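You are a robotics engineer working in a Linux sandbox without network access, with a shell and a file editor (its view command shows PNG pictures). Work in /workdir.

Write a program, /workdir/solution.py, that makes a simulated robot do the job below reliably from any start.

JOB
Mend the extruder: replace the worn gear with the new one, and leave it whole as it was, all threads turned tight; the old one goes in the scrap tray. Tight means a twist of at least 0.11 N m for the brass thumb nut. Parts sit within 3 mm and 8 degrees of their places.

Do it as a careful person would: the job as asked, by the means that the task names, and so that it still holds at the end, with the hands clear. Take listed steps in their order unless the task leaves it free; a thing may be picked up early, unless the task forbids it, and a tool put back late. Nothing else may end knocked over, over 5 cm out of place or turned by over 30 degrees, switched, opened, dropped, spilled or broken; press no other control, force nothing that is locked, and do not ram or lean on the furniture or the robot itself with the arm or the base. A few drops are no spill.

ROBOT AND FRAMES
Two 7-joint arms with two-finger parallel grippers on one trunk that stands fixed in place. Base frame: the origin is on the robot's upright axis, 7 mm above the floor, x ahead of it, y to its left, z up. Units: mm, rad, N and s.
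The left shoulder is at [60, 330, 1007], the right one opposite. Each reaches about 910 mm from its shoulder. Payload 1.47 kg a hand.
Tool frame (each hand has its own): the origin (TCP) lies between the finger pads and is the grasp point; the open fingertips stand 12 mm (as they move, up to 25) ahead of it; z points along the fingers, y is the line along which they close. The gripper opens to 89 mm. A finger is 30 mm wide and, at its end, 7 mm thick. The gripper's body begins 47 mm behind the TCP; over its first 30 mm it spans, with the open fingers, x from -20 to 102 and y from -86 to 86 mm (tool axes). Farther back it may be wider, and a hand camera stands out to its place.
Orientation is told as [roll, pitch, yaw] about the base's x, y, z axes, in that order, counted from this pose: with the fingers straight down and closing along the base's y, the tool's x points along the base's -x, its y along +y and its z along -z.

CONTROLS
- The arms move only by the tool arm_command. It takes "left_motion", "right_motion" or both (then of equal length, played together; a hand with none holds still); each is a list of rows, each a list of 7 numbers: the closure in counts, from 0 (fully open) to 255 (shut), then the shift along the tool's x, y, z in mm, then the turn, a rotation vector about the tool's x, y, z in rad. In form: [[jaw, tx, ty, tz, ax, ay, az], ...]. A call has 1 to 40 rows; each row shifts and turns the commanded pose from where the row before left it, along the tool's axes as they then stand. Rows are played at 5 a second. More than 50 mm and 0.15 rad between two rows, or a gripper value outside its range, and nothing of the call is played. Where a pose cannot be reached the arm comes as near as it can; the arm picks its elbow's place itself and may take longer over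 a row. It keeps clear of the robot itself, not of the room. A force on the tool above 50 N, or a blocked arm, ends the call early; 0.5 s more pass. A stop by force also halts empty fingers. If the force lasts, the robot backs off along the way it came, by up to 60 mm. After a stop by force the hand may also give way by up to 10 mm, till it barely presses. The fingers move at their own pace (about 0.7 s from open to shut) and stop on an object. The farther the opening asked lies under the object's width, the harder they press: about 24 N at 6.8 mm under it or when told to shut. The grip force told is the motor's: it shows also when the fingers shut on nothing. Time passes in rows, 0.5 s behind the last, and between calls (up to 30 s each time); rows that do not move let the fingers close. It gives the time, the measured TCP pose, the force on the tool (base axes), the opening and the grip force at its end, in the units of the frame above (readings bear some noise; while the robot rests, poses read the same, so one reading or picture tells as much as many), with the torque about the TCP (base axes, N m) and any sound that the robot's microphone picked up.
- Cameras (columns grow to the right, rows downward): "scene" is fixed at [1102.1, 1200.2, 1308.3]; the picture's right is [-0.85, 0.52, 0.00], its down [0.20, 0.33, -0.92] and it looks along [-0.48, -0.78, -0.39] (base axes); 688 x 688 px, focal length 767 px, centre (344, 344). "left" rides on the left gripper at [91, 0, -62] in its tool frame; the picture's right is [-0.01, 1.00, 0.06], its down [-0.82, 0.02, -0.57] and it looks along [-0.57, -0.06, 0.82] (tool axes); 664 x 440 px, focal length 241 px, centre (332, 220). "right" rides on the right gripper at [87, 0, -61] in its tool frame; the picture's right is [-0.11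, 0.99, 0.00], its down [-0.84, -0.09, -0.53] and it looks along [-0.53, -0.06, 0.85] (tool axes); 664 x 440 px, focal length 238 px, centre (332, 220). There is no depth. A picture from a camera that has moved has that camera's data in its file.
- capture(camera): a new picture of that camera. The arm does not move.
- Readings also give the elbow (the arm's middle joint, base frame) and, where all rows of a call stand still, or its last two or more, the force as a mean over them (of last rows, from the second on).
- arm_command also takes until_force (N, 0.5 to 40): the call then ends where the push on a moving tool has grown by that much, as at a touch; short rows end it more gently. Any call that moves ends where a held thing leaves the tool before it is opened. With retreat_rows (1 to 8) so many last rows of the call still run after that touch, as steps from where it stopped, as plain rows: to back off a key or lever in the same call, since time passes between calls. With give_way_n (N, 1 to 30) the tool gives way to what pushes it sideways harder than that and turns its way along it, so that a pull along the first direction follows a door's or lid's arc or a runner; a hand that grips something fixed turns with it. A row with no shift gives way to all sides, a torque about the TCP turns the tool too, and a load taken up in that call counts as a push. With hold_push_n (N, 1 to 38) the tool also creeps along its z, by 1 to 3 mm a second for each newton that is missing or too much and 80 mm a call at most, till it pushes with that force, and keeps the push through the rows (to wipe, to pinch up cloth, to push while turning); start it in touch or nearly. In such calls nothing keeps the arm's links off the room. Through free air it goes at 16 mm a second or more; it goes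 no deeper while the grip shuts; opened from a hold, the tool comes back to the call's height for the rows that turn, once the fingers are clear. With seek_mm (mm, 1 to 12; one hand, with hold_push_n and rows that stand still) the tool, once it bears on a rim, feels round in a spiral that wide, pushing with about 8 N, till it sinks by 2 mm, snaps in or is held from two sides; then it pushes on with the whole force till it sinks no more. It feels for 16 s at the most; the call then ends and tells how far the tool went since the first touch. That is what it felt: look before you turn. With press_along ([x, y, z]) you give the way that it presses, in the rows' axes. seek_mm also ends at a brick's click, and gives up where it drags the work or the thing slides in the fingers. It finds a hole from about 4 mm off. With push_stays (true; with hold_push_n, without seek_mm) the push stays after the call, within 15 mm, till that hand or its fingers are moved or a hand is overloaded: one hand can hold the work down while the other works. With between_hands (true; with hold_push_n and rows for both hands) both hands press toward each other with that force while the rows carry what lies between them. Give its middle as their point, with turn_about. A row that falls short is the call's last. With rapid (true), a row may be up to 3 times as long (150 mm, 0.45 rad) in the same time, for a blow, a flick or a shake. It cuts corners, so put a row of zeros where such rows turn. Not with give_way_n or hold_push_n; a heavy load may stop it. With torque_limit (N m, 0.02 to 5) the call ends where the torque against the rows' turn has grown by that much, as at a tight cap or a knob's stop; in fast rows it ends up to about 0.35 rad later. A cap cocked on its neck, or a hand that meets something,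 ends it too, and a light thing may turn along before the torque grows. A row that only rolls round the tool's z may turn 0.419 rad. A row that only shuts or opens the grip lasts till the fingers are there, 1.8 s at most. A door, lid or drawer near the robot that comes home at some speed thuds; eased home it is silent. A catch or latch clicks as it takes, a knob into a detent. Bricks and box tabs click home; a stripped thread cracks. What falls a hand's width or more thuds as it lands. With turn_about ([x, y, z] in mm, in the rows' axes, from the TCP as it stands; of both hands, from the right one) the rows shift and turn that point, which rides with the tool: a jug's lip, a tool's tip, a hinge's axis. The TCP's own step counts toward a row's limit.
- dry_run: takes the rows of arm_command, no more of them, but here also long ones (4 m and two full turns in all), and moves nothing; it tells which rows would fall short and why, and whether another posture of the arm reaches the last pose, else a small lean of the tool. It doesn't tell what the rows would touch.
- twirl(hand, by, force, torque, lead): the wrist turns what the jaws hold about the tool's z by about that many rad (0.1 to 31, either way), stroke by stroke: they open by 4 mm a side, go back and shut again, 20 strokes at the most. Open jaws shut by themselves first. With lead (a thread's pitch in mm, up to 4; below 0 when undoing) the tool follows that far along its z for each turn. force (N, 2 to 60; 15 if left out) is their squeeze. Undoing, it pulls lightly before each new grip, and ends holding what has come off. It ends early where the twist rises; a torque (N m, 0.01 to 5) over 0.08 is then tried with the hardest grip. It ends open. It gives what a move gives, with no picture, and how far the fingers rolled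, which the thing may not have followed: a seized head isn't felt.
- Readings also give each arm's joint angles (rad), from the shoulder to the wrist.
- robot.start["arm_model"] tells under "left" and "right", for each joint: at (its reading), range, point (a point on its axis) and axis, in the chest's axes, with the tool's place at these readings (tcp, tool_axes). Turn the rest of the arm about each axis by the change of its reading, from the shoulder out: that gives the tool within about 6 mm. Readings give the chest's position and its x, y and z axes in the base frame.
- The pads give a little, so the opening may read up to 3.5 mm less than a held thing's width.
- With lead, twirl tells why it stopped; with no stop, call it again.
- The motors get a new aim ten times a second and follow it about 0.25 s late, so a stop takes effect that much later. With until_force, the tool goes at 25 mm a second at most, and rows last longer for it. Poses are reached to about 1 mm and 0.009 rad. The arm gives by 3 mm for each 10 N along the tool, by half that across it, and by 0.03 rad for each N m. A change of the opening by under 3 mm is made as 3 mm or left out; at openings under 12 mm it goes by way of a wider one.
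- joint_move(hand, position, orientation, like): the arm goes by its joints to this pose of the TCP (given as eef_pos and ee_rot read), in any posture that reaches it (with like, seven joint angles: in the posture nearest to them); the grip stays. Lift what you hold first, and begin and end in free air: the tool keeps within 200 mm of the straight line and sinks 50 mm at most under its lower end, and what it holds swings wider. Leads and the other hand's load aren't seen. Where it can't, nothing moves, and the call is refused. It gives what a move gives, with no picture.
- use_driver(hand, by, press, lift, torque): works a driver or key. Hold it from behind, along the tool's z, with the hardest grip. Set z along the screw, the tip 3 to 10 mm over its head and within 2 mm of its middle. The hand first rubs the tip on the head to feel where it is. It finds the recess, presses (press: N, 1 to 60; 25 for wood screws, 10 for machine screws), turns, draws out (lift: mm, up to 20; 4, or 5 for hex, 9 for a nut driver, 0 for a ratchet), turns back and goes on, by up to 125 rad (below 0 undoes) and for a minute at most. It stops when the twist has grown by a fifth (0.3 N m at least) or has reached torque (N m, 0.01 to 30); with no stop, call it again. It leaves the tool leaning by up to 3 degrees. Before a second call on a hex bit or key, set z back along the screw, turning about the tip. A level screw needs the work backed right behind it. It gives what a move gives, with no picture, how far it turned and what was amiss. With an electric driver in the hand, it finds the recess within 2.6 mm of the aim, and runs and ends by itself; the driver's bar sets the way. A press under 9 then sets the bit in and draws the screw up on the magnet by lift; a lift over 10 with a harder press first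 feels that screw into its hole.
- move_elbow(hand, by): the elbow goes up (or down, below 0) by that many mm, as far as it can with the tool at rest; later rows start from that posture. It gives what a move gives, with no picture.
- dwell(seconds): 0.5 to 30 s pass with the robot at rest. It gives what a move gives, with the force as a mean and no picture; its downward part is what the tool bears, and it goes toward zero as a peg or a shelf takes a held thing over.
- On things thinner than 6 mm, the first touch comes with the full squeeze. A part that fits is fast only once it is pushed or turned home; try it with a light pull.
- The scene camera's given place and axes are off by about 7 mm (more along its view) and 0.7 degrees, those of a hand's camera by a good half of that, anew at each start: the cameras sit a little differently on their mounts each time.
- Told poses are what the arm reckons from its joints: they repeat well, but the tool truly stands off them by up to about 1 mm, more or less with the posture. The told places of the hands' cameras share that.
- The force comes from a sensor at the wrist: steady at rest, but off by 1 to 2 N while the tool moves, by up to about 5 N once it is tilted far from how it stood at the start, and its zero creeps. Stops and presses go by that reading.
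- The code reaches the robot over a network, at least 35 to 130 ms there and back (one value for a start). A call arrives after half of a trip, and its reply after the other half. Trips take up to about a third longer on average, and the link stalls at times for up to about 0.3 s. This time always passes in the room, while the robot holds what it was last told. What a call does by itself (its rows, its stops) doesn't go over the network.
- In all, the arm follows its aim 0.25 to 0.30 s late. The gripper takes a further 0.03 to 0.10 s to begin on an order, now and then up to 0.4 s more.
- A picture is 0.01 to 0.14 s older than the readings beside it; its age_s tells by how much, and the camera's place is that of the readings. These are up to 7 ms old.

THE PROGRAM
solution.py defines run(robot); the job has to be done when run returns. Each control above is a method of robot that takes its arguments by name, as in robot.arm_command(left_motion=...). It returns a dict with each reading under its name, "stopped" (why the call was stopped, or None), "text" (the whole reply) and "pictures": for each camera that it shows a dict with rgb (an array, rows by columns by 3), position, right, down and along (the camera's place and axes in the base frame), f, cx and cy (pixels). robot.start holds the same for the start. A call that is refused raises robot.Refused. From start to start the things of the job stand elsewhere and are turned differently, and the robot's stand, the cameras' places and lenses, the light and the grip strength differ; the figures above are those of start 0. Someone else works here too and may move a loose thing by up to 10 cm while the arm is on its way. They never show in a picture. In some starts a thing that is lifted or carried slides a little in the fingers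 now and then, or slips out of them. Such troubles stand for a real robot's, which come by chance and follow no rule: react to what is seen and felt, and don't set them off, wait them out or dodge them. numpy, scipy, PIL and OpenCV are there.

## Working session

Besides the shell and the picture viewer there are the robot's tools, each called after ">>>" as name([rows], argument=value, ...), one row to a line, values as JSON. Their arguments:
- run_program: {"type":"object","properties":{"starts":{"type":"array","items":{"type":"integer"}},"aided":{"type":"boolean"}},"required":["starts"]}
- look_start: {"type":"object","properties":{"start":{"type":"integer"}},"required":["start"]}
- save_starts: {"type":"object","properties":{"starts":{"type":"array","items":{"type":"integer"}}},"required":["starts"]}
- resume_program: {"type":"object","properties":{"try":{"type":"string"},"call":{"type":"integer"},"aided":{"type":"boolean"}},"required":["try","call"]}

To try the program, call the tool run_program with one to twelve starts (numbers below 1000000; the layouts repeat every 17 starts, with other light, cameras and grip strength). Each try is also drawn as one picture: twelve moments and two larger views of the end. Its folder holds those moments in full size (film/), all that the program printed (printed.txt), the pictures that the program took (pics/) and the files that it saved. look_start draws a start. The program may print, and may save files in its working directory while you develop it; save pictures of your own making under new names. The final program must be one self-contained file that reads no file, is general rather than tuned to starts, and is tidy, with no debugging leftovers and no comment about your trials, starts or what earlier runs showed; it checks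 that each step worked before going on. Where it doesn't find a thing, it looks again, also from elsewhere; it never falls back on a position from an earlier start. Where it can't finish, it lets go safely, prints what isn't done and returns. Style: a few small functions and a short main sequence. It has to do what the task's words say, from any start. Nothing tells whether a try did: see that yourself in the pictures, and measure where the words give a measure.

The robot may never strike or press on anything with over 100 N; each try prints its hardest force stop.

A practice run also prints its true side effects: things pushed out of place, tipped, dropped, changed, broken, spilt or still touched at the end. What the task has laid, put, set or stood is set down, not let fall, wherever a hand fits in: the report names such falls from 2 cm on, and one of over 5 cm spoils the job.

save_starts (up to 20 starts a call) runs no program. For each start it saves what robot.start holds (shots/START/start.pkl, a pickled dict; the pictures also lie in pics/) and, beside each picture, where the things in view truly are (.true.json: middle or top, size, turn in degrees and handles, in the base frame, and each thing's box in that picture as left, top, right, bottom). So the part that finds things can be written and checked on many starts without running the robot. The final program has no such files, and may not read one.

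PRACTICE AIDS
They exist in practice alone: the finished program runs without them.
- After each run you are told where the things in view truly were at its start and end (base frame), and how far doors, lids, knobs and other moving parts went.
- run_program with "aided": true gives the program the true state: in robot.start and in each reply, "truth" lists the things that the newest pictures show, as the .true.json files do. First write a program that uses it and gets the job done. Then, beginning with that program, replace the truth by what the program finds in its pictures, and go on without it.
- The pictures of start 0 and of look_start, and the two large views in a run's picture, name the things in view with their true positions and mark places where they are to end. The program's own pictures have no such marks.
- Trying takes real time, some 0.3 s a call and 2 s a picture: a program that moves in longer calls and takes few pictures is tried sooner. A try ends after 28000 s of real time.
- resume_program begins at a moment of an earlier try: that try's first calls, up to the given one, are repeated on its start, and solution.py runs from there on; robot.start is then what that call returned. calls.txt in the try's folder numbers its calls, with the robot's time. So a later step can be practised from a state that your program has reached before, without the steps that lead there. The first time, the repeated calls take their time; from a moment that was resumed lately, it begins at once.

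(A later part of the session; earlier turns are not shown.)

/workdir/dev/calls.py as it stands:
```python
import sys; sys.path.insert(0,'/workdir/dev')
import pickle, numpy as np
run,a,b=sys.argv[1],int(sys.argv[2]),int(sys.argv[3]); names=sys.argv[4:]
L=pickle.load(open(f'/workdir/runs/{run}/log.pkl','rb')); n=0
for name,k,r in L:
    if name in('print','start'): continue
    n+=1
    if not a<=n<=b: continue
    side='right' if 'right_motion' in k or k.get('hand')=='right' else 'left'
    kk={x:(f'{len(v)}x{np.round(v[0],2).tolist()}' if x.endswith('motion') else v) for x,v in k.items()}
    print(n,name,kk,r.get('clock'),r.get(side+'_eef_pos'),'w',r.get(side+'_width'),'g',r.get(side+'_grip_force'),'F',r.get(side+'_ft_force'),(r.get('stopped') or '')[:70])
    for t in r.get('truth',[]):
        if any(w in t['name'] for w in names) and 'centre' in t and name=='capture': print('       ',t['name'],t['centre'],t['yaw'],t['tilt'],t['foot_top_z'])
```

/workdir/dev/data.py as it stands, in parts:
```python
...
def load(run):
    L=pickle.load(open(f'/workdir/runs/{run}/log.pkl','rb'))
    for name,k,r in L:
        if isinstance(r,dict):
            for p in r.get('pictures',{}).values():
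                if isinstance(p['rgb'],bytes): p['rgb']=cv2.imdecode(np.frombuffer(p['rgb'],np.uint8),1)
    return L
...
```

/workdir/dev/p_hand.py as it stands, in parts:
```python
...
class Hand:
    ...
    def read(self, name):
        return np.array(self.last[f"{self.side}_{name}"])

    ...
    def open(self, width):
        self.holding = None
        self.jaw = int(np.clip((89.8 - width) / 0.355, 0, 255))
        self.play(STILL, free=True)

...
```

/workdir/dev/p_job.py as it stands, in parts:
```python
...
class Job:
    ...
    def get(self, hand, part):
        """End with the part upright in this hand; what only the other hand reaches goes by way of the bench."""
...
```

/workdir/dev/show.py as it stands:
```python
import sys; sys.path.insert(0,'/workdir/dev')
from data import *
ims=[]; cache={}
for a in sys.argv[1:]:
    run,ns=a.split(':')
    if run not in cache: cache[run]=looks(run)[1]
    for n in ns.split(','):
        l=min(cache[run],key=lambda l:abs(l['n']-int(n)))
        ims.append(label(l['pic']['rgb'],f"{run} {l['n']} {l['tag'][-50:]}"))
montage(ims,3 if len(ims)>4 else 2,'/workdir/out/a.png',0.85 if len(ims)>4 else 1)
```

View /workdir/out/a.png

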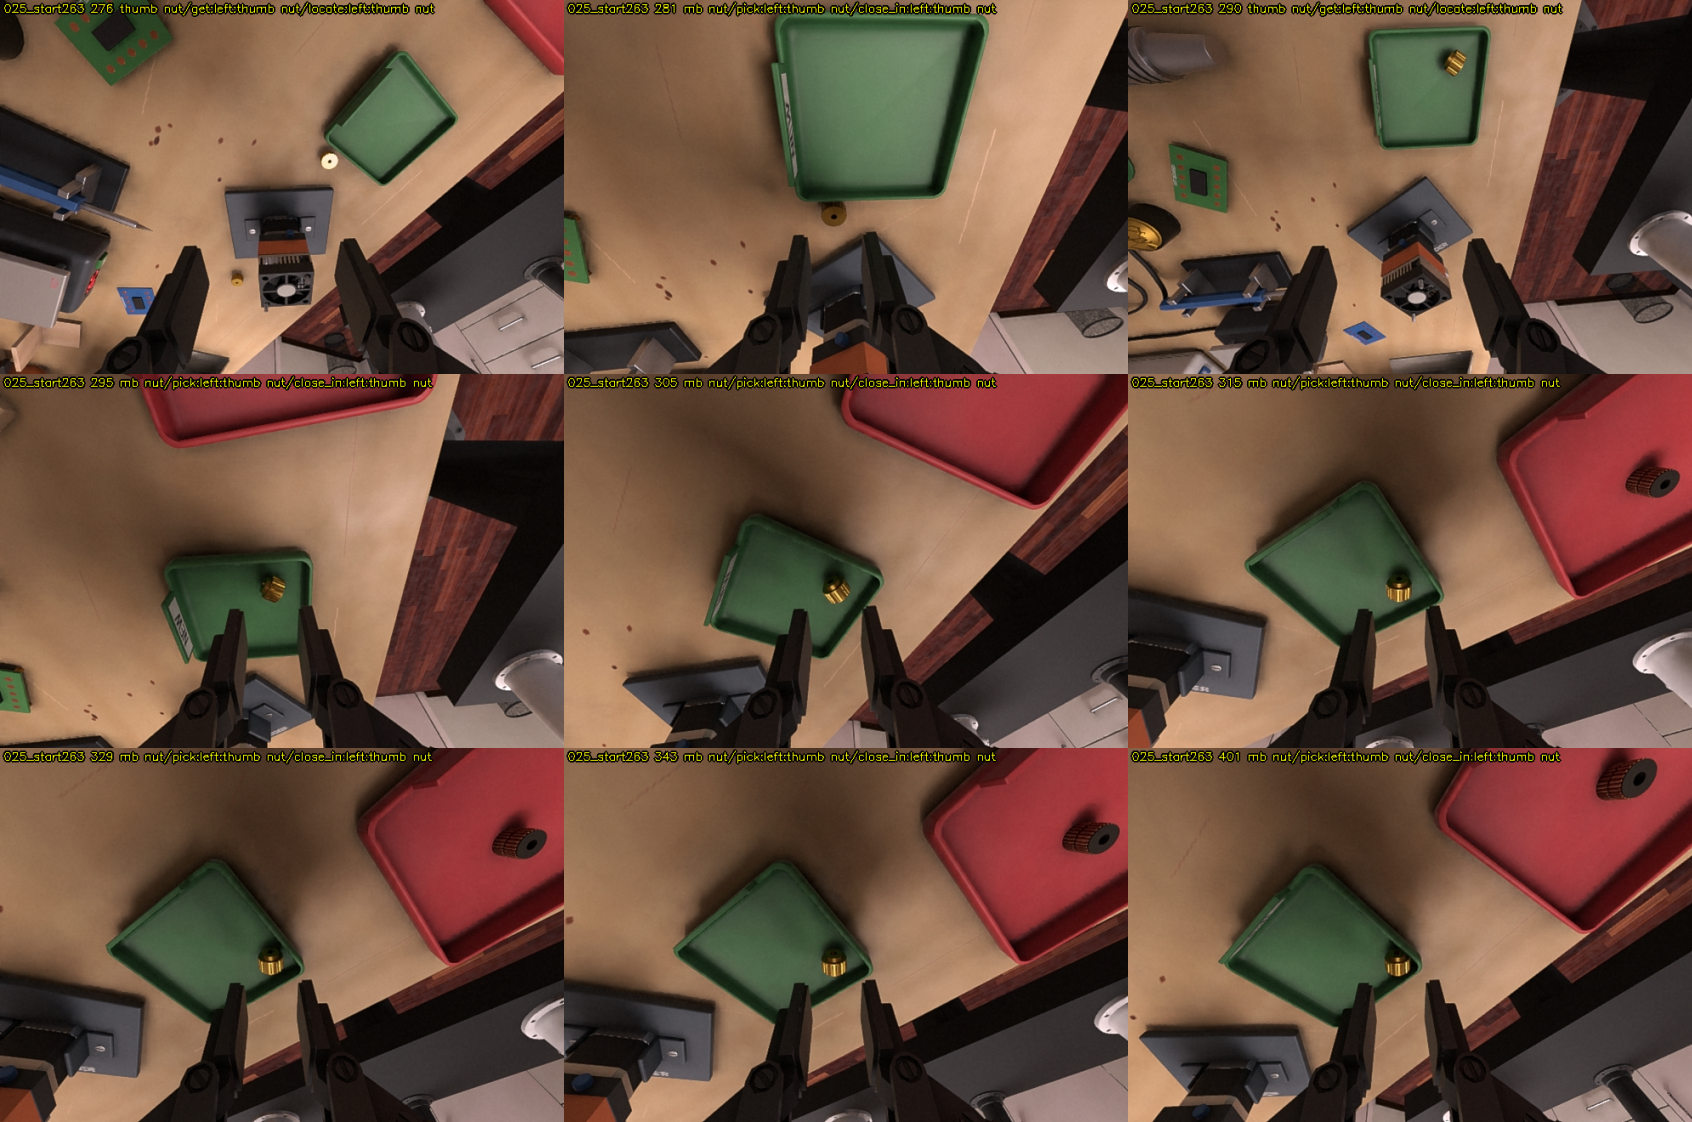

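```bash
cd /workdir && sed -n '/^\[3[0-9]\]/,/^\[13[6-9]\]/p' runs/025_start225/trace.txt | head -120; python3 dev/calls.py 025_start225 36 120 nut cooler | cut -c1-200 | grep -v dwell
```

```text
[34]    find extruder True [616.6 192.2] w 122.2 m 0.74 err [-0.4 -1.8] dz -0.4 yaw 0.1 tilt 0
[34]    find thumb nut True [634.8 209.8] w 16.3 m 0.95 err [-0.2 -2.2] dz -1.4 yaw 0.0 tilt 0
[39]   twirl -17.98 [635.0, 210.5, 988.4]
[40]   STOP it has come off its thread and is still held
[40]   twirl -6.63 [635.4, 209.7, 994.5]
[41] > set_aside:left
[41] < free_spot:thumb nut [616. 100.] -4.83
[41] > set_down:left
[41] > straight_over:left
[44]    met 7.7 short of aim
[46] > lay_aside:thumb nut
[46] > take_off:thumb nut
[50]    find extruder True [616.8 192.3] w 122.2 m 0.73 err [-0.2 -1.7] dz -0.4 yaw -0.1 tilt 0
[50]    find thumb nut True [599.9 174.9] w 16.3 m 0.73 err [ 0.9 -1.1] dz -0.4 yaw 0.0 tilt 0
[55]   twirl -17.98 [598.9, 174.6, 987.9]
[56]   STOP it has come off its thread and is still held
[56]   twirl -9.6 [599.3, 174.6, 994.5]
[57] > set_aside:left
[57] < free_spot:thumb nut [664. 100.] -4.55
[57] > set_down:left
[57] > straight_over:left
[60]    met 8.4 short of aim
[62] > lay_aside:fan
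[62] > take_off:fan
[66]    find extruder True [616.1 191.6] w 122.2 m 0.82 err [-0.9 -2.4] dz -0.4 yaw -0.1 tilt 0
[71] > set_aside:left
[71] < free_spot:fan [552.  84.] -5.4
[71] > set_down:left
[71] > straight_over:left
[74]    met 9.0 short of aim
[76] > lay_aside:cooler
[76] > take_off:cooler
[80]    find extruder True [615.4 191.5] w 122.2 m 0.68 err [-1.6 -2.5] dz -0.4 yaw -0.1 tilt 0
[85] > set_aside:left
[85] < free_spot:cooler [640.  44.] -4.65
[85] > set_down:left
[85] > straight_over:left
[87]   STOP stopped in row 6 (left hand): the held thing left the tool; the commanded pose is now the measured one
[87] Trying again: the cooler slipped out of the fingers.
[88]   KEY heard thud
[88] > lay_aside:cooler
[89]   KEY heard thud, thud, thud
[89] < best_grip:left:cooler 0.88 -9
[89] > locate:left:cooler
[92]    find cooler True [579.3 217.6] w 47.0 m 0.58 err [-44.7  70.6] dz -10.4 yaw 0.1 tilt 180
[92]    find cooler True [579.8 210.7] w 47.0 m 0.60 err [-44.2  63.7] dz -2.9 yaw -0.0 tilt 180
[92] > pick:left:cooler
[92] > close_in:left:cooler
[92] < best_grip:left:cooler -3.14 0
[92] > straight_over:left
[95]    met 19.8 short of aim
[95] Trying again: the left hand met something on its way down.
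[95] > lay_aside:cooler
[97] < best_grip:left:cooler -3.14 0
[97] > locate:left:cooler
[100]    find cooler True [654. 218.] w 47.0 m 0.46 err [30. 71.] dz -2.9 yaw -0.0 tilt 180
[100]    find cooler True [654.  217.9] w 47.0 m 0.46 err [30.  70.9] dz -2.9 yaw -0.0 tilt 180
[100]    find cooler False [579.8 210.7] w 47.0 m 0.00 err [-44.2  63.7] dz 62.0 yaw -0.0 tilt 180
[100]    find cooler False [579.8 210.7] w 47.0 m 0.00 err [-44.2  63.7] dz 90.2 yaw -0.0 tilt 180
[100] > pick:left:cooler
[100] > close_in:left:cooler
[100] < best_grip:left:cooler -3.14 0
[100] > straight_over:left
[103]    met 19.7 short of aim
[103] Trying again: the left hand met something on its way down.
[103] > lay_aside:cooler
[105] < best_grip:left:cooler -3.14 0
[105] > locate:left:cooler
[108]    find cooler False [654.  217.9] w 47.0 m 0.30 err [30.  70.9] dz -2.9 yaw -0.0 tilt 180
[108]    find cooler True [681.5 211.1] w 47.0 m 0.49 err [57.5 64.1] dz 62.0 yaw 0.0 tilt 180
[108]    find cooler False [654.  217.9] w 47.0 m 0.04 err [30.  70.9] dz 90.2 yaw -0.0 tilt 180
[111]    find cooler False [654.  217.9] w 47.0 m 0.13 err [30.  70.9] dz -2.9 yaw -0.0 tilt 180
[111]    find cooler True [675.8 218.5] w 47.0 m 0.45 err [51.8 71.5] dz 62.0 yaw 0.0 tilt 180
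[111]    find cooler True [651.  218.2] w 47.0 m 0.47 err [27.  71.2] dz 90.2 yaw -0.1 tilt 180
[114]    find cooler True [656.8 215.3] w 47.0 m 0.64 err [32.8 68.3] dz -2.9 yaw 0.3 tilt 180
[114]    find cooler True [656.8 215.3] w 47.0 m 0.64 err [32.8 68.3] dz -2.9 yaw 0.3 tilt 180
[114]    find cooler True [654.5 187.4] w 47.0 m 0.54 err [30.5 40.4] dz 62.0 yaw -0.2 tilt 180
[114]    find cooler False [654.  217.9] w 47.0 m 0.01 err [30.  70.9] dz 90.2 yaw -0.0 tilt 180
[114] > pick:left:cooler
[114] > close_in:left:cooler
[114] < best_grip:left:cooler -3.14 0
[114] > straight_over:left
[119]    find cooler False [656.8 215.3] w 47.0 m 0.00 err [32.8 68.3] dz -2.9 yaw 0.3 tilt 180
[119]    find cooler True [699.  204.9] w 47.0 m 0.47 err [75.  57.9] dz 62.0 yaw -0.1 tilt 180
[119]    find cooler False [656.8 215.3] w 47.0 m 0.01 err [32.8 68.3] dz 90.2 yaw 0.3 tilt 180
[119] Trying again: the cooler is no longer there.
[119] > lay_aside:cooler
[121] < best_grip:left:cooler -3.14 0
[121] > locate:left:cooler
[124]    find cooler False [656.8 215.3] w 47.0 m 0.09 err [32.8 68.3] dz -2.9 yaw 0.3 tilt 180
[124]    find cooler True [681.4 210.4] w 47.0 m 0.49 err [57.4 63.4] dz 62.0 yaw 0.1 tilt 180
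[124]    find cooler False [656.8 215.3] w 47.0 m 0.02 err [32.8 68.3] dz 90.2 yaw 0.3 tilt 180
[127]    find cooler False [656.8 215.3] w 47.0 m 0.01 err [32.8 68.3] dz -2.9 yaw 0.3 tilt 180
[127]    find cooler True [676.1 217.6] w 47.0 m 0.45 err [52.1 70.6] dz 62.0 yaw -0.0 tilt 180
[127]    find cooler True [652.2 216.9] w 47.0 m 0.47 err [28.2 69.9] dz 90.2 yaw -0.1 tilt 180
[130]    find cooler True [656.2 215.2] w 47.0 m 0.76 err [32.2 68.2] dz -2.9 yaw 2.1 tilt 180
[130]    find cooler True [656.2 215.2] w 47.0 m 0.76 err [32.2 68.2] dz -2.9 yaw 2.1 tilt 180
[130]    find cooler True [655.9 186.5] w 47.0 m 0.54 err [31.9 39.5] dz 62.0 yaw 2.2 tilt 180
[130]    find cooler False [656.8 215.3] w 47.0 m 0.02 err [32.8 68.3] dz 90.2 yaw 0.3 tilt 180
[130] > pick:left:cooler
[130] > close_in:left:cooler
[130] < best_grip:left:cooler -3.11 0
[130] > straight_over:left
[135]    find cooler False [656.2 215.2] w 47.0 m 0.00 err [32.2 68.2] dz -2.9 yaw 2.1 tilt 180
[135]    find cooler True [698.3 206.8] w 47.0 m 0.48 err [74.3 59.8] dz 62.0 yaw -0.1 tilt 180
[135]    find cooler False [656.2 215.2] w 47.0 m 0.01 err [32.2 68.2] dz 90.2 yaw 2.1 tilt 180
[135] Trying again: the cooler is no longer there.
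[135] > lay_aside:cooler
[137] < best_grip:left:cooler -3.11 0
36 arm_command {'left_motion': '1x[176.0, -21.6, 14.17, 10.41, -0.0, 0.0, -0.0]'} 53.0 [634.9, 209.9, 1006.5] w 28.1 g 0.0 F [0.0, 0.0, 0.1] 
37 arm_command {'left_motion': '5x[176.0, 0.0, 0.0, 4.04, 0.0, 0.0, 0.0]', 'until_force': 6} 54.7 [635.3, 210.4, 986.9] w 28.1 g 0.0 F [0.0, -0.1, 0.4] 
38 arm_command {'left_motion': '1x[255.0, 0.0, 0.0, 0.0, 0.0, 0.0, 0.0]'} 55.7 [635.2, 210.4, 986.8] w 16.0 g 27.5 F [-0.5, 0.2, 0.4] 
39 twirl {'hand': 'left', 'by': -31, 'lead': -0.7, 'torque': 0.6, 'force': 20} 121.7 [635.0, 210.5, 988.4] w 25.1 g 0.0 F [0.0, -0.2, 0.1] 
40 twirl {'hand': 'left', 'by': -31, 'lead': -0.7, 'torque': 0.6, 'force': 20} 151.8 [635.4, 209.7, 994.5] w 16.0 g 27.3 F [0.1, -0.1, 0.0] it has come off its thread and is still held
41 arm_command {'left_motion': '2x[255.0, -0.02, -0.02, -2.31, -0.01, 0.01, 0.0]', 'until_force': 10} 152.8 [635.4, 209.7, 998.8] w 16.0 g 27.6 F [0.1, -0.3, 0.0] 
42 arm_command {'left_motion': '1x[255.0, -0.0, -0.02, -18.04, -0.0, 0.0, 0.0]'} 153.7 [634.6, 210.3, 1016.3] w 16.0 g 27.8 F [0.1, -0.3, -0.1] 
43 arm_command {'left_motion': '35x[255.0, -0.55, -3.14, -0.01, -0.0, 0.0, 0.13]'} 161.3 [615.5, 99.8, 1016.9] w 15.6 g 27.6 F [0.2, -0.1, 0.1] 
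44 arm_command {'left_motion': '30x[255.0, 0.01, 0.0, 4.45, -0.0, 0.0, 0.0]', 'until_force': 3} 168.0 [616.4, 100.0, 891.2] w 15.6 g 28.0 F [0.3, -0.2, 0.6] stopped in row 30 (left hand): the force on
45 arm_command {'left_motion': '1x[176.0, 0.0, 0.0, 0.0, 0.0, 0.0, 0.0]'} 169.1 [616.4, 100.0, 891.1] w 27.4 g 0.1 F [0.3, -0.1, 0.4] 
46 arm_command {'left_motion': '4x[176.0, -0.0, 0.16, -31.46, 0.01, 0.0, -0.0]'} 170.6 [615.1, 100.3, 1016.6] w 27.4 g 0.1 F [0.2, -0.2, -0.3] 
47 arm_command {'left_motion': '1x[55.0, 0.0, 0.0, 0.0, 0.0, 0.0, 0.0]'} 171.8 [615.7, 100.2, 1017.3] w 69.2 g 0.2 F [0.2, -0.2, 0.3] 
48 arm_command {'left_motion': '11x[55.0, -8.32, 0.85, 0.0, -0.0, 0.0, 0.12]'} 174.6 [615.6, 191.6, 1016.9] w 69.2 g 0.1 F [0.3, -0.1, 0.2] 
50 capture {'camera': 'left'} None None w None g None F None 
        finned cooler [617.0, 194.0, 942.0] 180.0 0 [937.0, 948.0]
        brass thumb nut [617.0, 101.0, 870.0] 8.0 0 [864.0, 876.0]
        brass thumb nut [599.0, 176.0, 965.0] 104.0 0 [958.0, 971.0]
51 arm_command {'left_motion': '1x[176.0, 0.0, 0.0, 0.0, 0.0, 0.0, 0.0]'} 177.2 [615.8, 192.0, 1016.8] w 27.4 g 0.0 F [0.1, -0.3, 0.2] 
52 arm_command {'left_motion': '1x[176.0, 17.84, -15.04, 9.81, -0.0, 0.0, -0.0]'} 178.0 [599.8, 175.2, 1007.1] w 27.4 g 0.1 F [0.1, -0.1, 0.3] 
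53 arm_command {'left_motion': '5x[176.0, 0.01, -0.0, 4.1, 0.0, 0.0, -0.0]', 'until_force': 6} 179.7 [600.3, 174.7, 986.4] w 27.4 g 0.1 F [0.3, -0.2, 0.3] 
54 arm_command {'left_motion': '1x[255.0, 0.0, 0.0, 0.0, 0.0, 0.0, 0.0]'} 180.9 [600.2, 174.7, 986.4] w 16.0 g 27.8 F [0.2, -0.2, 0.3] 
55 twirl {'hand': 'left', 'by': -31, 'lead': -0.7, 'torque': 0.6, 'force': 20} 246.9 [598.9, 174.6, 987.9] w 25.1 g 0.1 F [0.4, -0.2, 0.3] 
56 twirl {'hand': 'left', 'by': -31, 'lead': -0.7, 'torque': 0.6, 'force': 20} 289.8 [599.3, 174.6, 994.5] w 16.0 g 27.9 F [0.2, -0.2, -0.1] it has come off its thread and is still held
57 arm_command {'left_motion': '2x[255.0, -0.0, -0.0, -2.31, -0.0, 0.0, 0.0]', 'until_force': 10} 290.8 [599.0, 174.9, 998.5] w 16.0 g 27.9 F [0.3, -0.3, 0.0] 
58 arm_command {'left_motion': '1x[255.0, -0.02, -0.02, -18.19, -0.0, 0.0, 0.0]'} 291.7 [598.8, 174.9, 1016.1] w 16.0 g 28.3 F [0.2, -0.2, 0.0] 
59 arm_command {'left_motion': '31x[255.0, -3.07, -0.89, -0.01, -0.0, 0.0, 0.13]'} 298.5 [663.9, 99.6, 1018.0] w 16.0 g 27.7 F [0.1, -0.1, 0.8] 
60 arm_command {'left_motion': '30x[255.0, 0.0, 0.01, 4.47, -0.0, 0.0, 0.0]', 'until_force': 3} 305.1 [664.3, 99.4, 891.9] w 16.0 g 27.6 F [0.3, -0.1, 0.7] stopped in row 30 (left hand): the force on 
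61 arm_command {'left_motion': '1x[176.0, 0.0, 0.0, 0.0, 0.0, 0.0, 0.0]'} 306.1 [664.3, 99.4, 891.8] w 27.4 g 0.1 F [0.3, -0.1, 0.4] 
62 arm_command {'left_motion': '4x[176.0, -0.09, -0.06, -31.29, -0.0, 0.0, 0.0]'} 307.5 [663.9, 100.3, 1015.4] w 27.4 g 0.1 F [0.3, -0.1, -0.1] 
63 arm_command {'left_motion': '1x[55.0, 0.0, 0.0, 0.0, 0.0, 0.0, 0.0]'} 308.8 [664.2, 100.3, 1017.2] w 69.2 g 0.0 F [0.2, -0.3, 0.2] 
64 arm_command {'left_motion': '3x[55.0, -32.92, 10.52, -0.15, -0.0, -0.0, 0.06]'} 310.2 [616.9, 192.3, 1017.7] w 69.2 g 0.1 F [0.5, -0.3, 0.1] 
66 capture {'camera': 'left'} None None w None g None F None 
        finned cooler [617.0, 194.0, 942.0] 180.0 0 [937.0, 948.0]
        brass thumb nut [617.0, 101.0, 870.0] 8.0 0 [864.0, 876.0]
        brass thumb nut [665.0, 101.0, 870.0] 24.0 0 [864.0, 876.0]
67 arm_command {'left_motion': '1x[69.0, 0.0, 0.0, 0.0, 0.0, 0.0, 0.0]'} 312.5 [616.9, 192.2, 1017.8] w 65.4 g 0.0 F [0.3, -0.2, 0.2] 
68 arm_command {'left_motion': '1x[69.0, 0.62, 0.8, 10.69, -0.0, -0.0, -0.0]'} 313.3 [616.3, 191.4, 1007.5] w 65.4 g 0.0 F [0.2, -0.3, 0.2] 
69 arm_command {'left_motion': '8x[69.0, -0.0, -0.0, 4.2, 0.0, -0.0, 0.0]', 'until_force': 6} 315.6 [616.1, 191.7, 973.0] w 65.4 g 0.0 F [0.1, -0.2, 0.1] 
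70 arm_command {'left_motion': '1x[255.0, 0.0, 0.0, 0.0, 0.0, 0.0, 0.0]'} 317.3 [616.0, 191.8, 973.3] w 46.7 g 27.5 F [0.0, -0.5, 0.3] 
71 arm_command {'left_motion': '6x[255.0, -0.0, 0.02, -3.88, 0.0, -0.0, 0.0]', 'until_force': 10} 319.3 [616.2, 191.7, 996.8] w 46.7 g 28.2 F [0.1, -0.3, 0.0] 
72 arm_command {'left_motion': '1x[255.0, 0.0, 0.04, -20.31, 0.0, -0.0, 0.0]'} 320.4 [615.8, 191.5, 1017.3] w 46.7 g 28.4 F [0.1, -0.2, 0.0] 
73 arm_command {'left_motion': '6x[255.0, 18.0, 10.55, -0.04, -0.0, 0.0, 0.11]'} 322.2 [552.6, 83.9, 1016.9] w 46.7 g 27.7 F [0.2, -0.2, 0.3] 
74 arm_command {'left_motion': '31x[255.0, -0.0, 0.0, 4.39, -0.0, -0.0, -0.0]', 'until_force': 3} 329.0 [553.2, 83.9, 890.0] w 46.7 g 27.7 F [0.1, 0.0, 0.7] stopped in row 31 (left hand): the force on
75 arm_command {'left_motion': '1x[69.0, 0.0, 0.0, 0.0, 0.0, 0.0, 0.0]'} 330.3 [553.2, 84.0, 890.0] w 65.0 g 0.1 F [0.1, -0.1, 0.4] 
76 arm_command {'left_motion': '4x[69.0, 0.06, 0.06, -31.75, 0.0, -0.0, 0.0]'} 331.7 [552.1, 84.1, 1016.4] w 65.0 g 0.0 F [0.4, -0.1, -0.4] 
77 arm_command {'left_motion': '1x[55.0, 0.0, 0.0, 0.0, 0.0, 0.0, 0.0]'} 332.7 [552.1, 84.2, 1016.8] w 69.9 g 0.0 F [0.1, -0.2, 0.2] 
78 arm_command {'left_motion': '18x[55.0, -6.86, 1.03, 0.0, -0.01, 0.0, -0.13]'} 337.0 [616.1, 191.5, 1017.5] w 69.9 g 0.1 F [0.2, -0.3, 0.1] 
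80 capture {'camera': 'left'} None None w None g None F None 
        finned cooler [617.0, 194.0, 942.0] 180.0 0 [937.0, 948.0]
        brass thumb nut [617.0, 101.0, 870.0] 8.0 0 [864.0, 876.0]
        brass thumb nut [665.0, 101.0, 870.0] 24.0 0 [864.0, 876.0]
81 arm_command {'left_motion': '1x[69.0, 0.0, 0.0, 0.0, 0.0, 0.0, 0.0]'} 339.3 [616.0, 191.5, 1017.3] w 65.0 g 0.1 F [0.2, -0.2, 0.1] 
82 arm_command {'left_motion': '1x[69.0, -0.58, -0.04, 10.28, 0.0, 0.0, 0.0]'} 340.2 [614.9, 191.2, 1006.2] w 65.0 g 0.0 F [0.0, 0.0, 0.5] 
83 arm_command {'left_motion': '10x[69.0, 0.0, 0.01, 4.47, -0.0, 0.0, 0.0]', 'until_force': 6} 342.8 [615.4, 191.7, 961.5] w 65.0 g 0.1 F [0.2, -0.1, 0.1] 
84 arm_command {'left_motion': '1x[255.0, 0.0, 0.0, 0.0, 0.0, 0.0, 0.0]'} 344.4 [615.3, 191.7, 961.4] w 46.7 g 27.7 F [0.1, -0.3, 0.3] 
85 arm_command {'left_motion': '8x[255.0, -0.01, -0.01, -4.33, -0.0, 0.0, 0.0]', 'until_force': 10} 346.6 [615.5, 191.7, 996.1] w 46.7 g 27.8 F [0.0, -0.3, -0.4] 
86 arm_command {'left_motion': '1x[255.0, 0.03, 0.03, -20.91, 0.0, -0.0, 0.0]'} 347.7 [614.7, 191.3, 1017.3] w 46.7 g 27.8 F [0.2, -0.1, -0.2] 
87 arm_command {'left_motion': '12x[255.0, 2.09, 12.29, 0.0, -0.0, 0.0, 0.13]'} 349.3 [626.5, 123.0, 1017.3] w 0.0 g 21.5 F [0.2, -0.1, 0.5] stopped in row 6 (left hand): the held thing left the tool;
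88 arm_command {'left_motion': '1x[224.0, 0.0, 0.0, 0.0, 0.0, 0.0, 0.0]'} 350.4 [626.6, 123.0, 1016.9] w 10.6 g 0.0 F [0.1, -0.2, 0.2] 
89 arm_command {'left_motion': '1x[55.0, 0.0, 0.0, 0.0, 0.0, 0.0, 0.0]'} 351.6 [626.5, 123.1, 1016.9] w 69.9 g 0.1 F [0.1, -0.2, 0.2] 
90 arm_command {'left_motion': '13x[55.0, 0.0, 0.0, -0.0, -0.0, 0.0, 0.12]'} 354.8 [626.5, 122.9, 1017.4] w 69.9 g 0.0 F [0.2, -0.3, 0.2] 
92 capture {'camera': 'left'} None None w None g None F None 
        finned cooler [624.0, 147.0, 879.0] -180.0 180 [874.0, 885.0]
        brass thumb nut [33.0, 1806.0, 13.0] 89.0 90 [3.0, 22.0]
        brass thumb nut [665.0, 101.0, 870.0] 24.0 0 [864.0, 876.0]
93 arm_command {'left_motion': '18x[55.0, -2.1, 5.11, 0.01, -0.0, 0.0, -0.13]'} 360.5 [579.7, 210.8, 1016.9] w 69.9 g 0.1 F [0.2, -0.3, 0.4] 
94 arm_command {'left_motion': '1x[69.0, 0.0, 0.0, 0.0, 0.0, 0.0, 0.0]'} 361.6 [580.1, 210.3, 1017.2] w 65.0 g 0.0 F [0.2, -0.3, 0.2] 
95 arm_command {'left_motion': '18x[69.0, 0.01, -0.01, 4.45, 0.0, 0.0, -0.0]', 'until_force': 6} 365.5 [580.9, 210.8, 956.8] w 65.0 g 0.1 F [-0.5, 0.6, 2.0] stopped in row 17 (left hand): the force on
96 arm_command {'left_motion': '2x[69.0, 0.06, 0.06, -30.1, 0.0, -0.0, 0.0]'} 366.5 [579.6, 209.9, 1016.2] w 65.0 g 0.0 F [0.2, -0.1, -0.1] 
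97 arm_command {'left_motion': '1x[55.0, 0.0, 0.0, 0.0, 0.0, 0.0, 0.0]'} 367.6 [579.6, 210.4, 1016.8] w 69.9 g 0.1 F [0.0, -0.2, 0.1] 
98 arm_command {'left_motion': '1x[55.0, -0.13, -0.29, -0.3, -0.0, 0.0, -0.0]'} 368.5 [579.6, 210.4, 1016.8] w 69.9 g 0.1 F [0.0, -0.3, 0.2] 
100 capture {'camera': 'left'} None None w None g None F None 
        finned cooler [624.0, 147.0, 879.0] -180.0 180 [874.0, 885.0]
        brass thumb nut [33.0, 1806.0, 13.0] 89.0 90 [3.0, 22.0]
        brass thumb nut [665.0, 101.0, 870.0] 24.0 0 [864.0, 876.0]
101 arm_command {'left_motion': '3x[55.0, 24.78, -2.5, -0.08, -0.0, 0.0, 0.0]'} 371.5 [654.1, 218.1, 1016.2] w 69.9 g 0.1 F [-0.1, -0.3, 0.0] 
102 arm_command {'left_motion': '1x[69.0, 0.0, 0.0, 0.0, 0.0, 0.0, 0.0]'} 372.5 [654.1, 218.3, 1017.4] w 65.0 g 0.1 F [0.0, -0.2, 0.3] 
103 arm_command {'left_motion': '18x[69.0, 0.0, 0.0, 4.44, -0.0, 0.0, 0.0]', 'until_force': 6} 376.4 [654.8, 218.3, 956.7] w 65.0 g 0.1 F [-0.2, 0.4, 2.1] stopped in row 17 (left hand): the force on t
104 arm_command {'left_motion': '2x[69.0, 0.12, 0.27, -30.15, 0.01, -0.0, 0.0]'} 377.5 [654.0, 218.0, 1015.8] w 65.0 g 0.1 F [0.2, -0.2, -0.1] 
105 arm_command {'left_motion': '1x[55.0, 0.0, 0.0, 0.0, 0.0, 0.0, 0.0]'} 378.3 [654.2, 218.2, 1016.4] w 69.9 g 0.0 F [0.0, -0.2, 0.0] 
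106 arm_command {'left_motion': '1x[55.0, -0.3, 0.23, -0.6, -0.01, -0.0, -0.0]'} 379.2 [654.6, 217.2, 1017.1] w 69.9 g 0.1 F [0.2, -0.3, 0.0] 
108 capture {'camera': 'left'} None None w None g None F None 
        finned cooler [624.0, 147.0, 879.0] -180.0 180 [874.0, 885.0]
        brass thumb nut [33.0, 1806.0, 13.0] 89.0 90 [3.0, 22.0]
        brass thumb nut [665.0, 101.0, 870.0] 24.0 0 [864.0, 876.0]
109 arm_command {'left_motion': '2x[55.0, -0.36, -0.25, -29.94, -0.0, 0.01, -0.11]'} 381.9 [653.3, 217.1, 1076.6] w 69.9 g 0.1 F [0.3, -0.1, 0.1] 
111 capture {'camera': 'left'} None None w None g None F None 
        finned cooler [624.0, 147.0, 879.0] -180.0 180 [874.0, 885.0]
        brass thumb nut [33.0, 1806.0, 13.0] 89.0 90 [3.0, 22.0]
        brass thumb nut [665.0, 101.0, 870.0] 24.0 0 [864.0, 876.0]
112 arm_command {'left_motion': '13x[55.0, 0.05, -0.02, -0.03, -0.0, -0.0, 0.12]'} 386.7 [653.2, 217.4, 1077.0] w 69.9 g 0.0 F [0.1, -0.3, 0.1] 
114 capture {'camera': 'left'} None None w None g None F None 
        finned cooler [624.0, 147.0, 879.0] -180.0 180 [874.0, 885.0]
        brass thumb nut [33.0, 1806.0, 13.0] 89.0 90 [3.0, 22.0]
        brass thumb nut [665.0, 101.0, 870.0] 24.0 0 [864.0, 876.0]
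115 arm_command {'left_motion': '11x[55.0, 0.27, -0.24, 5.45, -0.0, -0.0, -0.12]'} 391.4 [656.5, 215.1, 1017.4] w 69.9 g 0.0 F [0.1, 0.0, 0.0] 
116 arm_command {'left_motion': '1x[69.0, 0.0, 0.0, 0.0, 0.0, 0.0, 0.0]'} 392.2 [656.6, 215.5, 1017.3] w 65.0 g 0.0 F [0.2, -0.3, 0.2] 
117 arm_command {'left_motion': '18x[69.0, 0.01, 0.0, 4.46, -0.0, 0.0, 0.0]', 'until_force': 6} 396.5 [656.7, 215.0, 936.7] w 65.0 g 0.1 F [0.0, -0.2, 0.2] 
119 capture {'camera': 'left'} None None w None g None F None 
        finned cooler [624.0, 147.0, 879.0] -180.0 180 [874.0, 885.0]
        brass thumb nut [33.0, 1806.0, 13.0] 89.0 90 [3.0, 22.0]
        brass thumb nut [665.0, 101.0, 870.0] 24.0 0 [864.0, 876.0]
120 arm_command {'left_motion': '3x[69.0, -0.06, -0.04, -26.73, -0.0, 0.0, 0.0]'} 399.4 [656.5, 215.5, 1017.3] w 65.0 g 0.0 F [0.1, -0.3, 0.3] 
```

```bash
cd /workdir && python3 dev/show.py 025_start225:32,50,66,82,92,100,108,114,119
```

```text
(no output)
```

View /workdir/out/a.png

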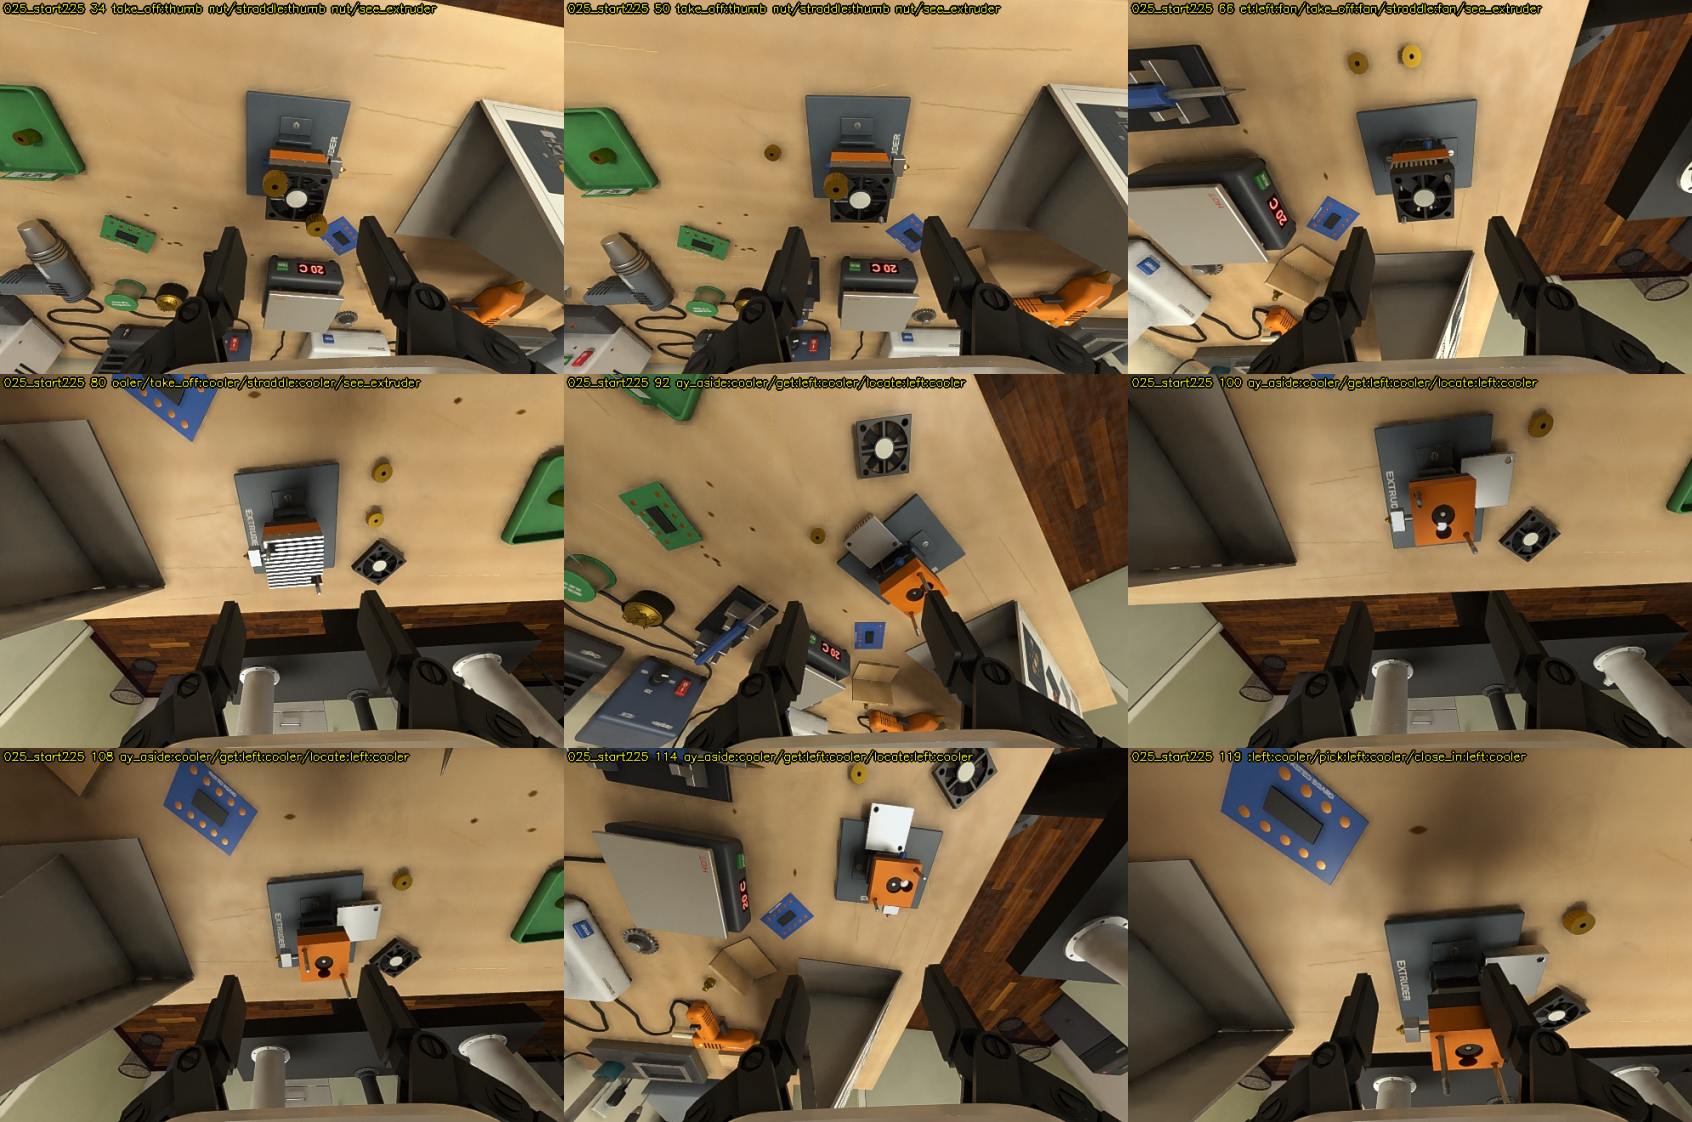

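```bash
cd /workdir && cat > dev/slips.py <<'E'
import sys,pickle,glob,numpy as np
TN={'thumb nut':'brass thumb nut','fan':'cooling fan','cooler':'finned cooler','cover':'gear cover'}
tot=0
for d in sorted(glob.glob('/workdir/runs/%s*'%(sys.argv[1] if len(sys.argv)>1 else '0'))):
    try:
        tot+=1
        if 'slipped' not in open(d+'/printed.txt').read(): continue
        L=pickle.load(open(d+'/log.pkl','rb'))
    except Exception as e: continue
    n=0; last=None
    for i,(name,k,r) in enumerate(L):
        if name=='print':
            if 'slipped' in r and 'Trace' not in r:
                part=r.split('the ')[1].split(' slipped')[0]; side='right' if 'right_motion' in last[1] else 'left'
                p=np.array(last[2][side+'_eef_pos']); T=[]
                for nm,kk,rr in L[i:]:
                    if nm=='capture':
                        T=[t for t in rr.get('truth',[]) if t['name']==TN.get(part,part) and 'centre' in t]; B=[t for t in rr.get('truth',[]) if t['name']=='extruder']; break
                t=min(T,key=lambda t:np.linalg.norm(t['centre'][:2]-p[:2])) if T else None
                print(d[14:],n,part,'hand',p,*(['->',t['centre'],'moved',round(np.linalg.norm(t['centre'][:2]-p[:2])),'tilt',t['tilt'],'from extruder',round(np.linalg.norm(np.subtract(t['centre'],B[0]['centre'])[:2])) if B else ''] if t else []))
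            continue
        n+=name!='start'
        if name!='capture': last=(name,k,r)
print(tot)
E
python3 dev/slips.py
```

```text
015_start13 90 cooler hand [643.5 310.2 978.3] -> [645.0, 310.0, 937.0] moved 2 tilt 0 from extruder 1
015_start9 45 thumb nut hand [ 603.   234.4 1013.2] -> [603.0, 235.0, 964.0] moved 1 tilt 0 from extruder 27
016_start12 76 fan hand [665.1 203.3 905.1] -> [663.0, 206.0, 875.0] moved 3 tilt 0 from extruder 143
016_start15 218 cooler hand [ 674.2  243.7 1016.6] -> [650.0, 169.0, 867.0] moved 79 tilt 0 from extruder 112
017_start102 182 new gear hand [ 529.3  180.4 1013.8]
017_start106 74 fan hand [ 617.1  194.4 1015.8]
017_start107 60 thumb nut hand [ 598.    98.1 1014.4]
022_start100 273 thumb nut hand [ 687.3  181.4 1017.3] -> [663.0, 223.0, 963.0] moved 48 tilt 0 from extruder 25
022_start110 54 thumb nut hand [ 676.5   94.2 1012.1] -> [684.0, 23.0, 862.0] moved 72 tilt 0 from extruder 159
024_start111 207 thumb nut hand [580.8 184.5 994.4]
024_start111 242 fan hand [527.8 339.9 900. ]
025_start107 61 thumb nut hand [ 544.3  271.  1014.2]
025_start107 159 cover hand [ 600.3  307.5 1015.2]
025_start225 87 cooler hand [ 626.5  123.  1017.3] -> [624.0, 147.0, 879.0] moved 24 tilt 180 from extruder 48
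025_start242 300 thumb nut hand [ 632.3  154.6 1017.7]
025_start242 353 thumb nut hand [ 615.5   76.  1018.7] -> [623.0, 75.0, 870.0] moved 8 tilt 180 from extruder 120
025_start263 270 thumb nut hand [672.2  99.6 996.4] -> [621.0, 62.0, 862.0] moved 64 tilt 0 from extruder 104
025_start263 285 thumb nut hand [ 621.2   65.8 1012.1] -> [569.0, -24.0, 868.0] moved 104 tilt 90 from extruder 195
025_start33 153 new gear hand [ 566.9 -195.1 1012.4] -> [539.0, -178.0, 868.0] moved 33 tilt 180 from extruder 415
84
```

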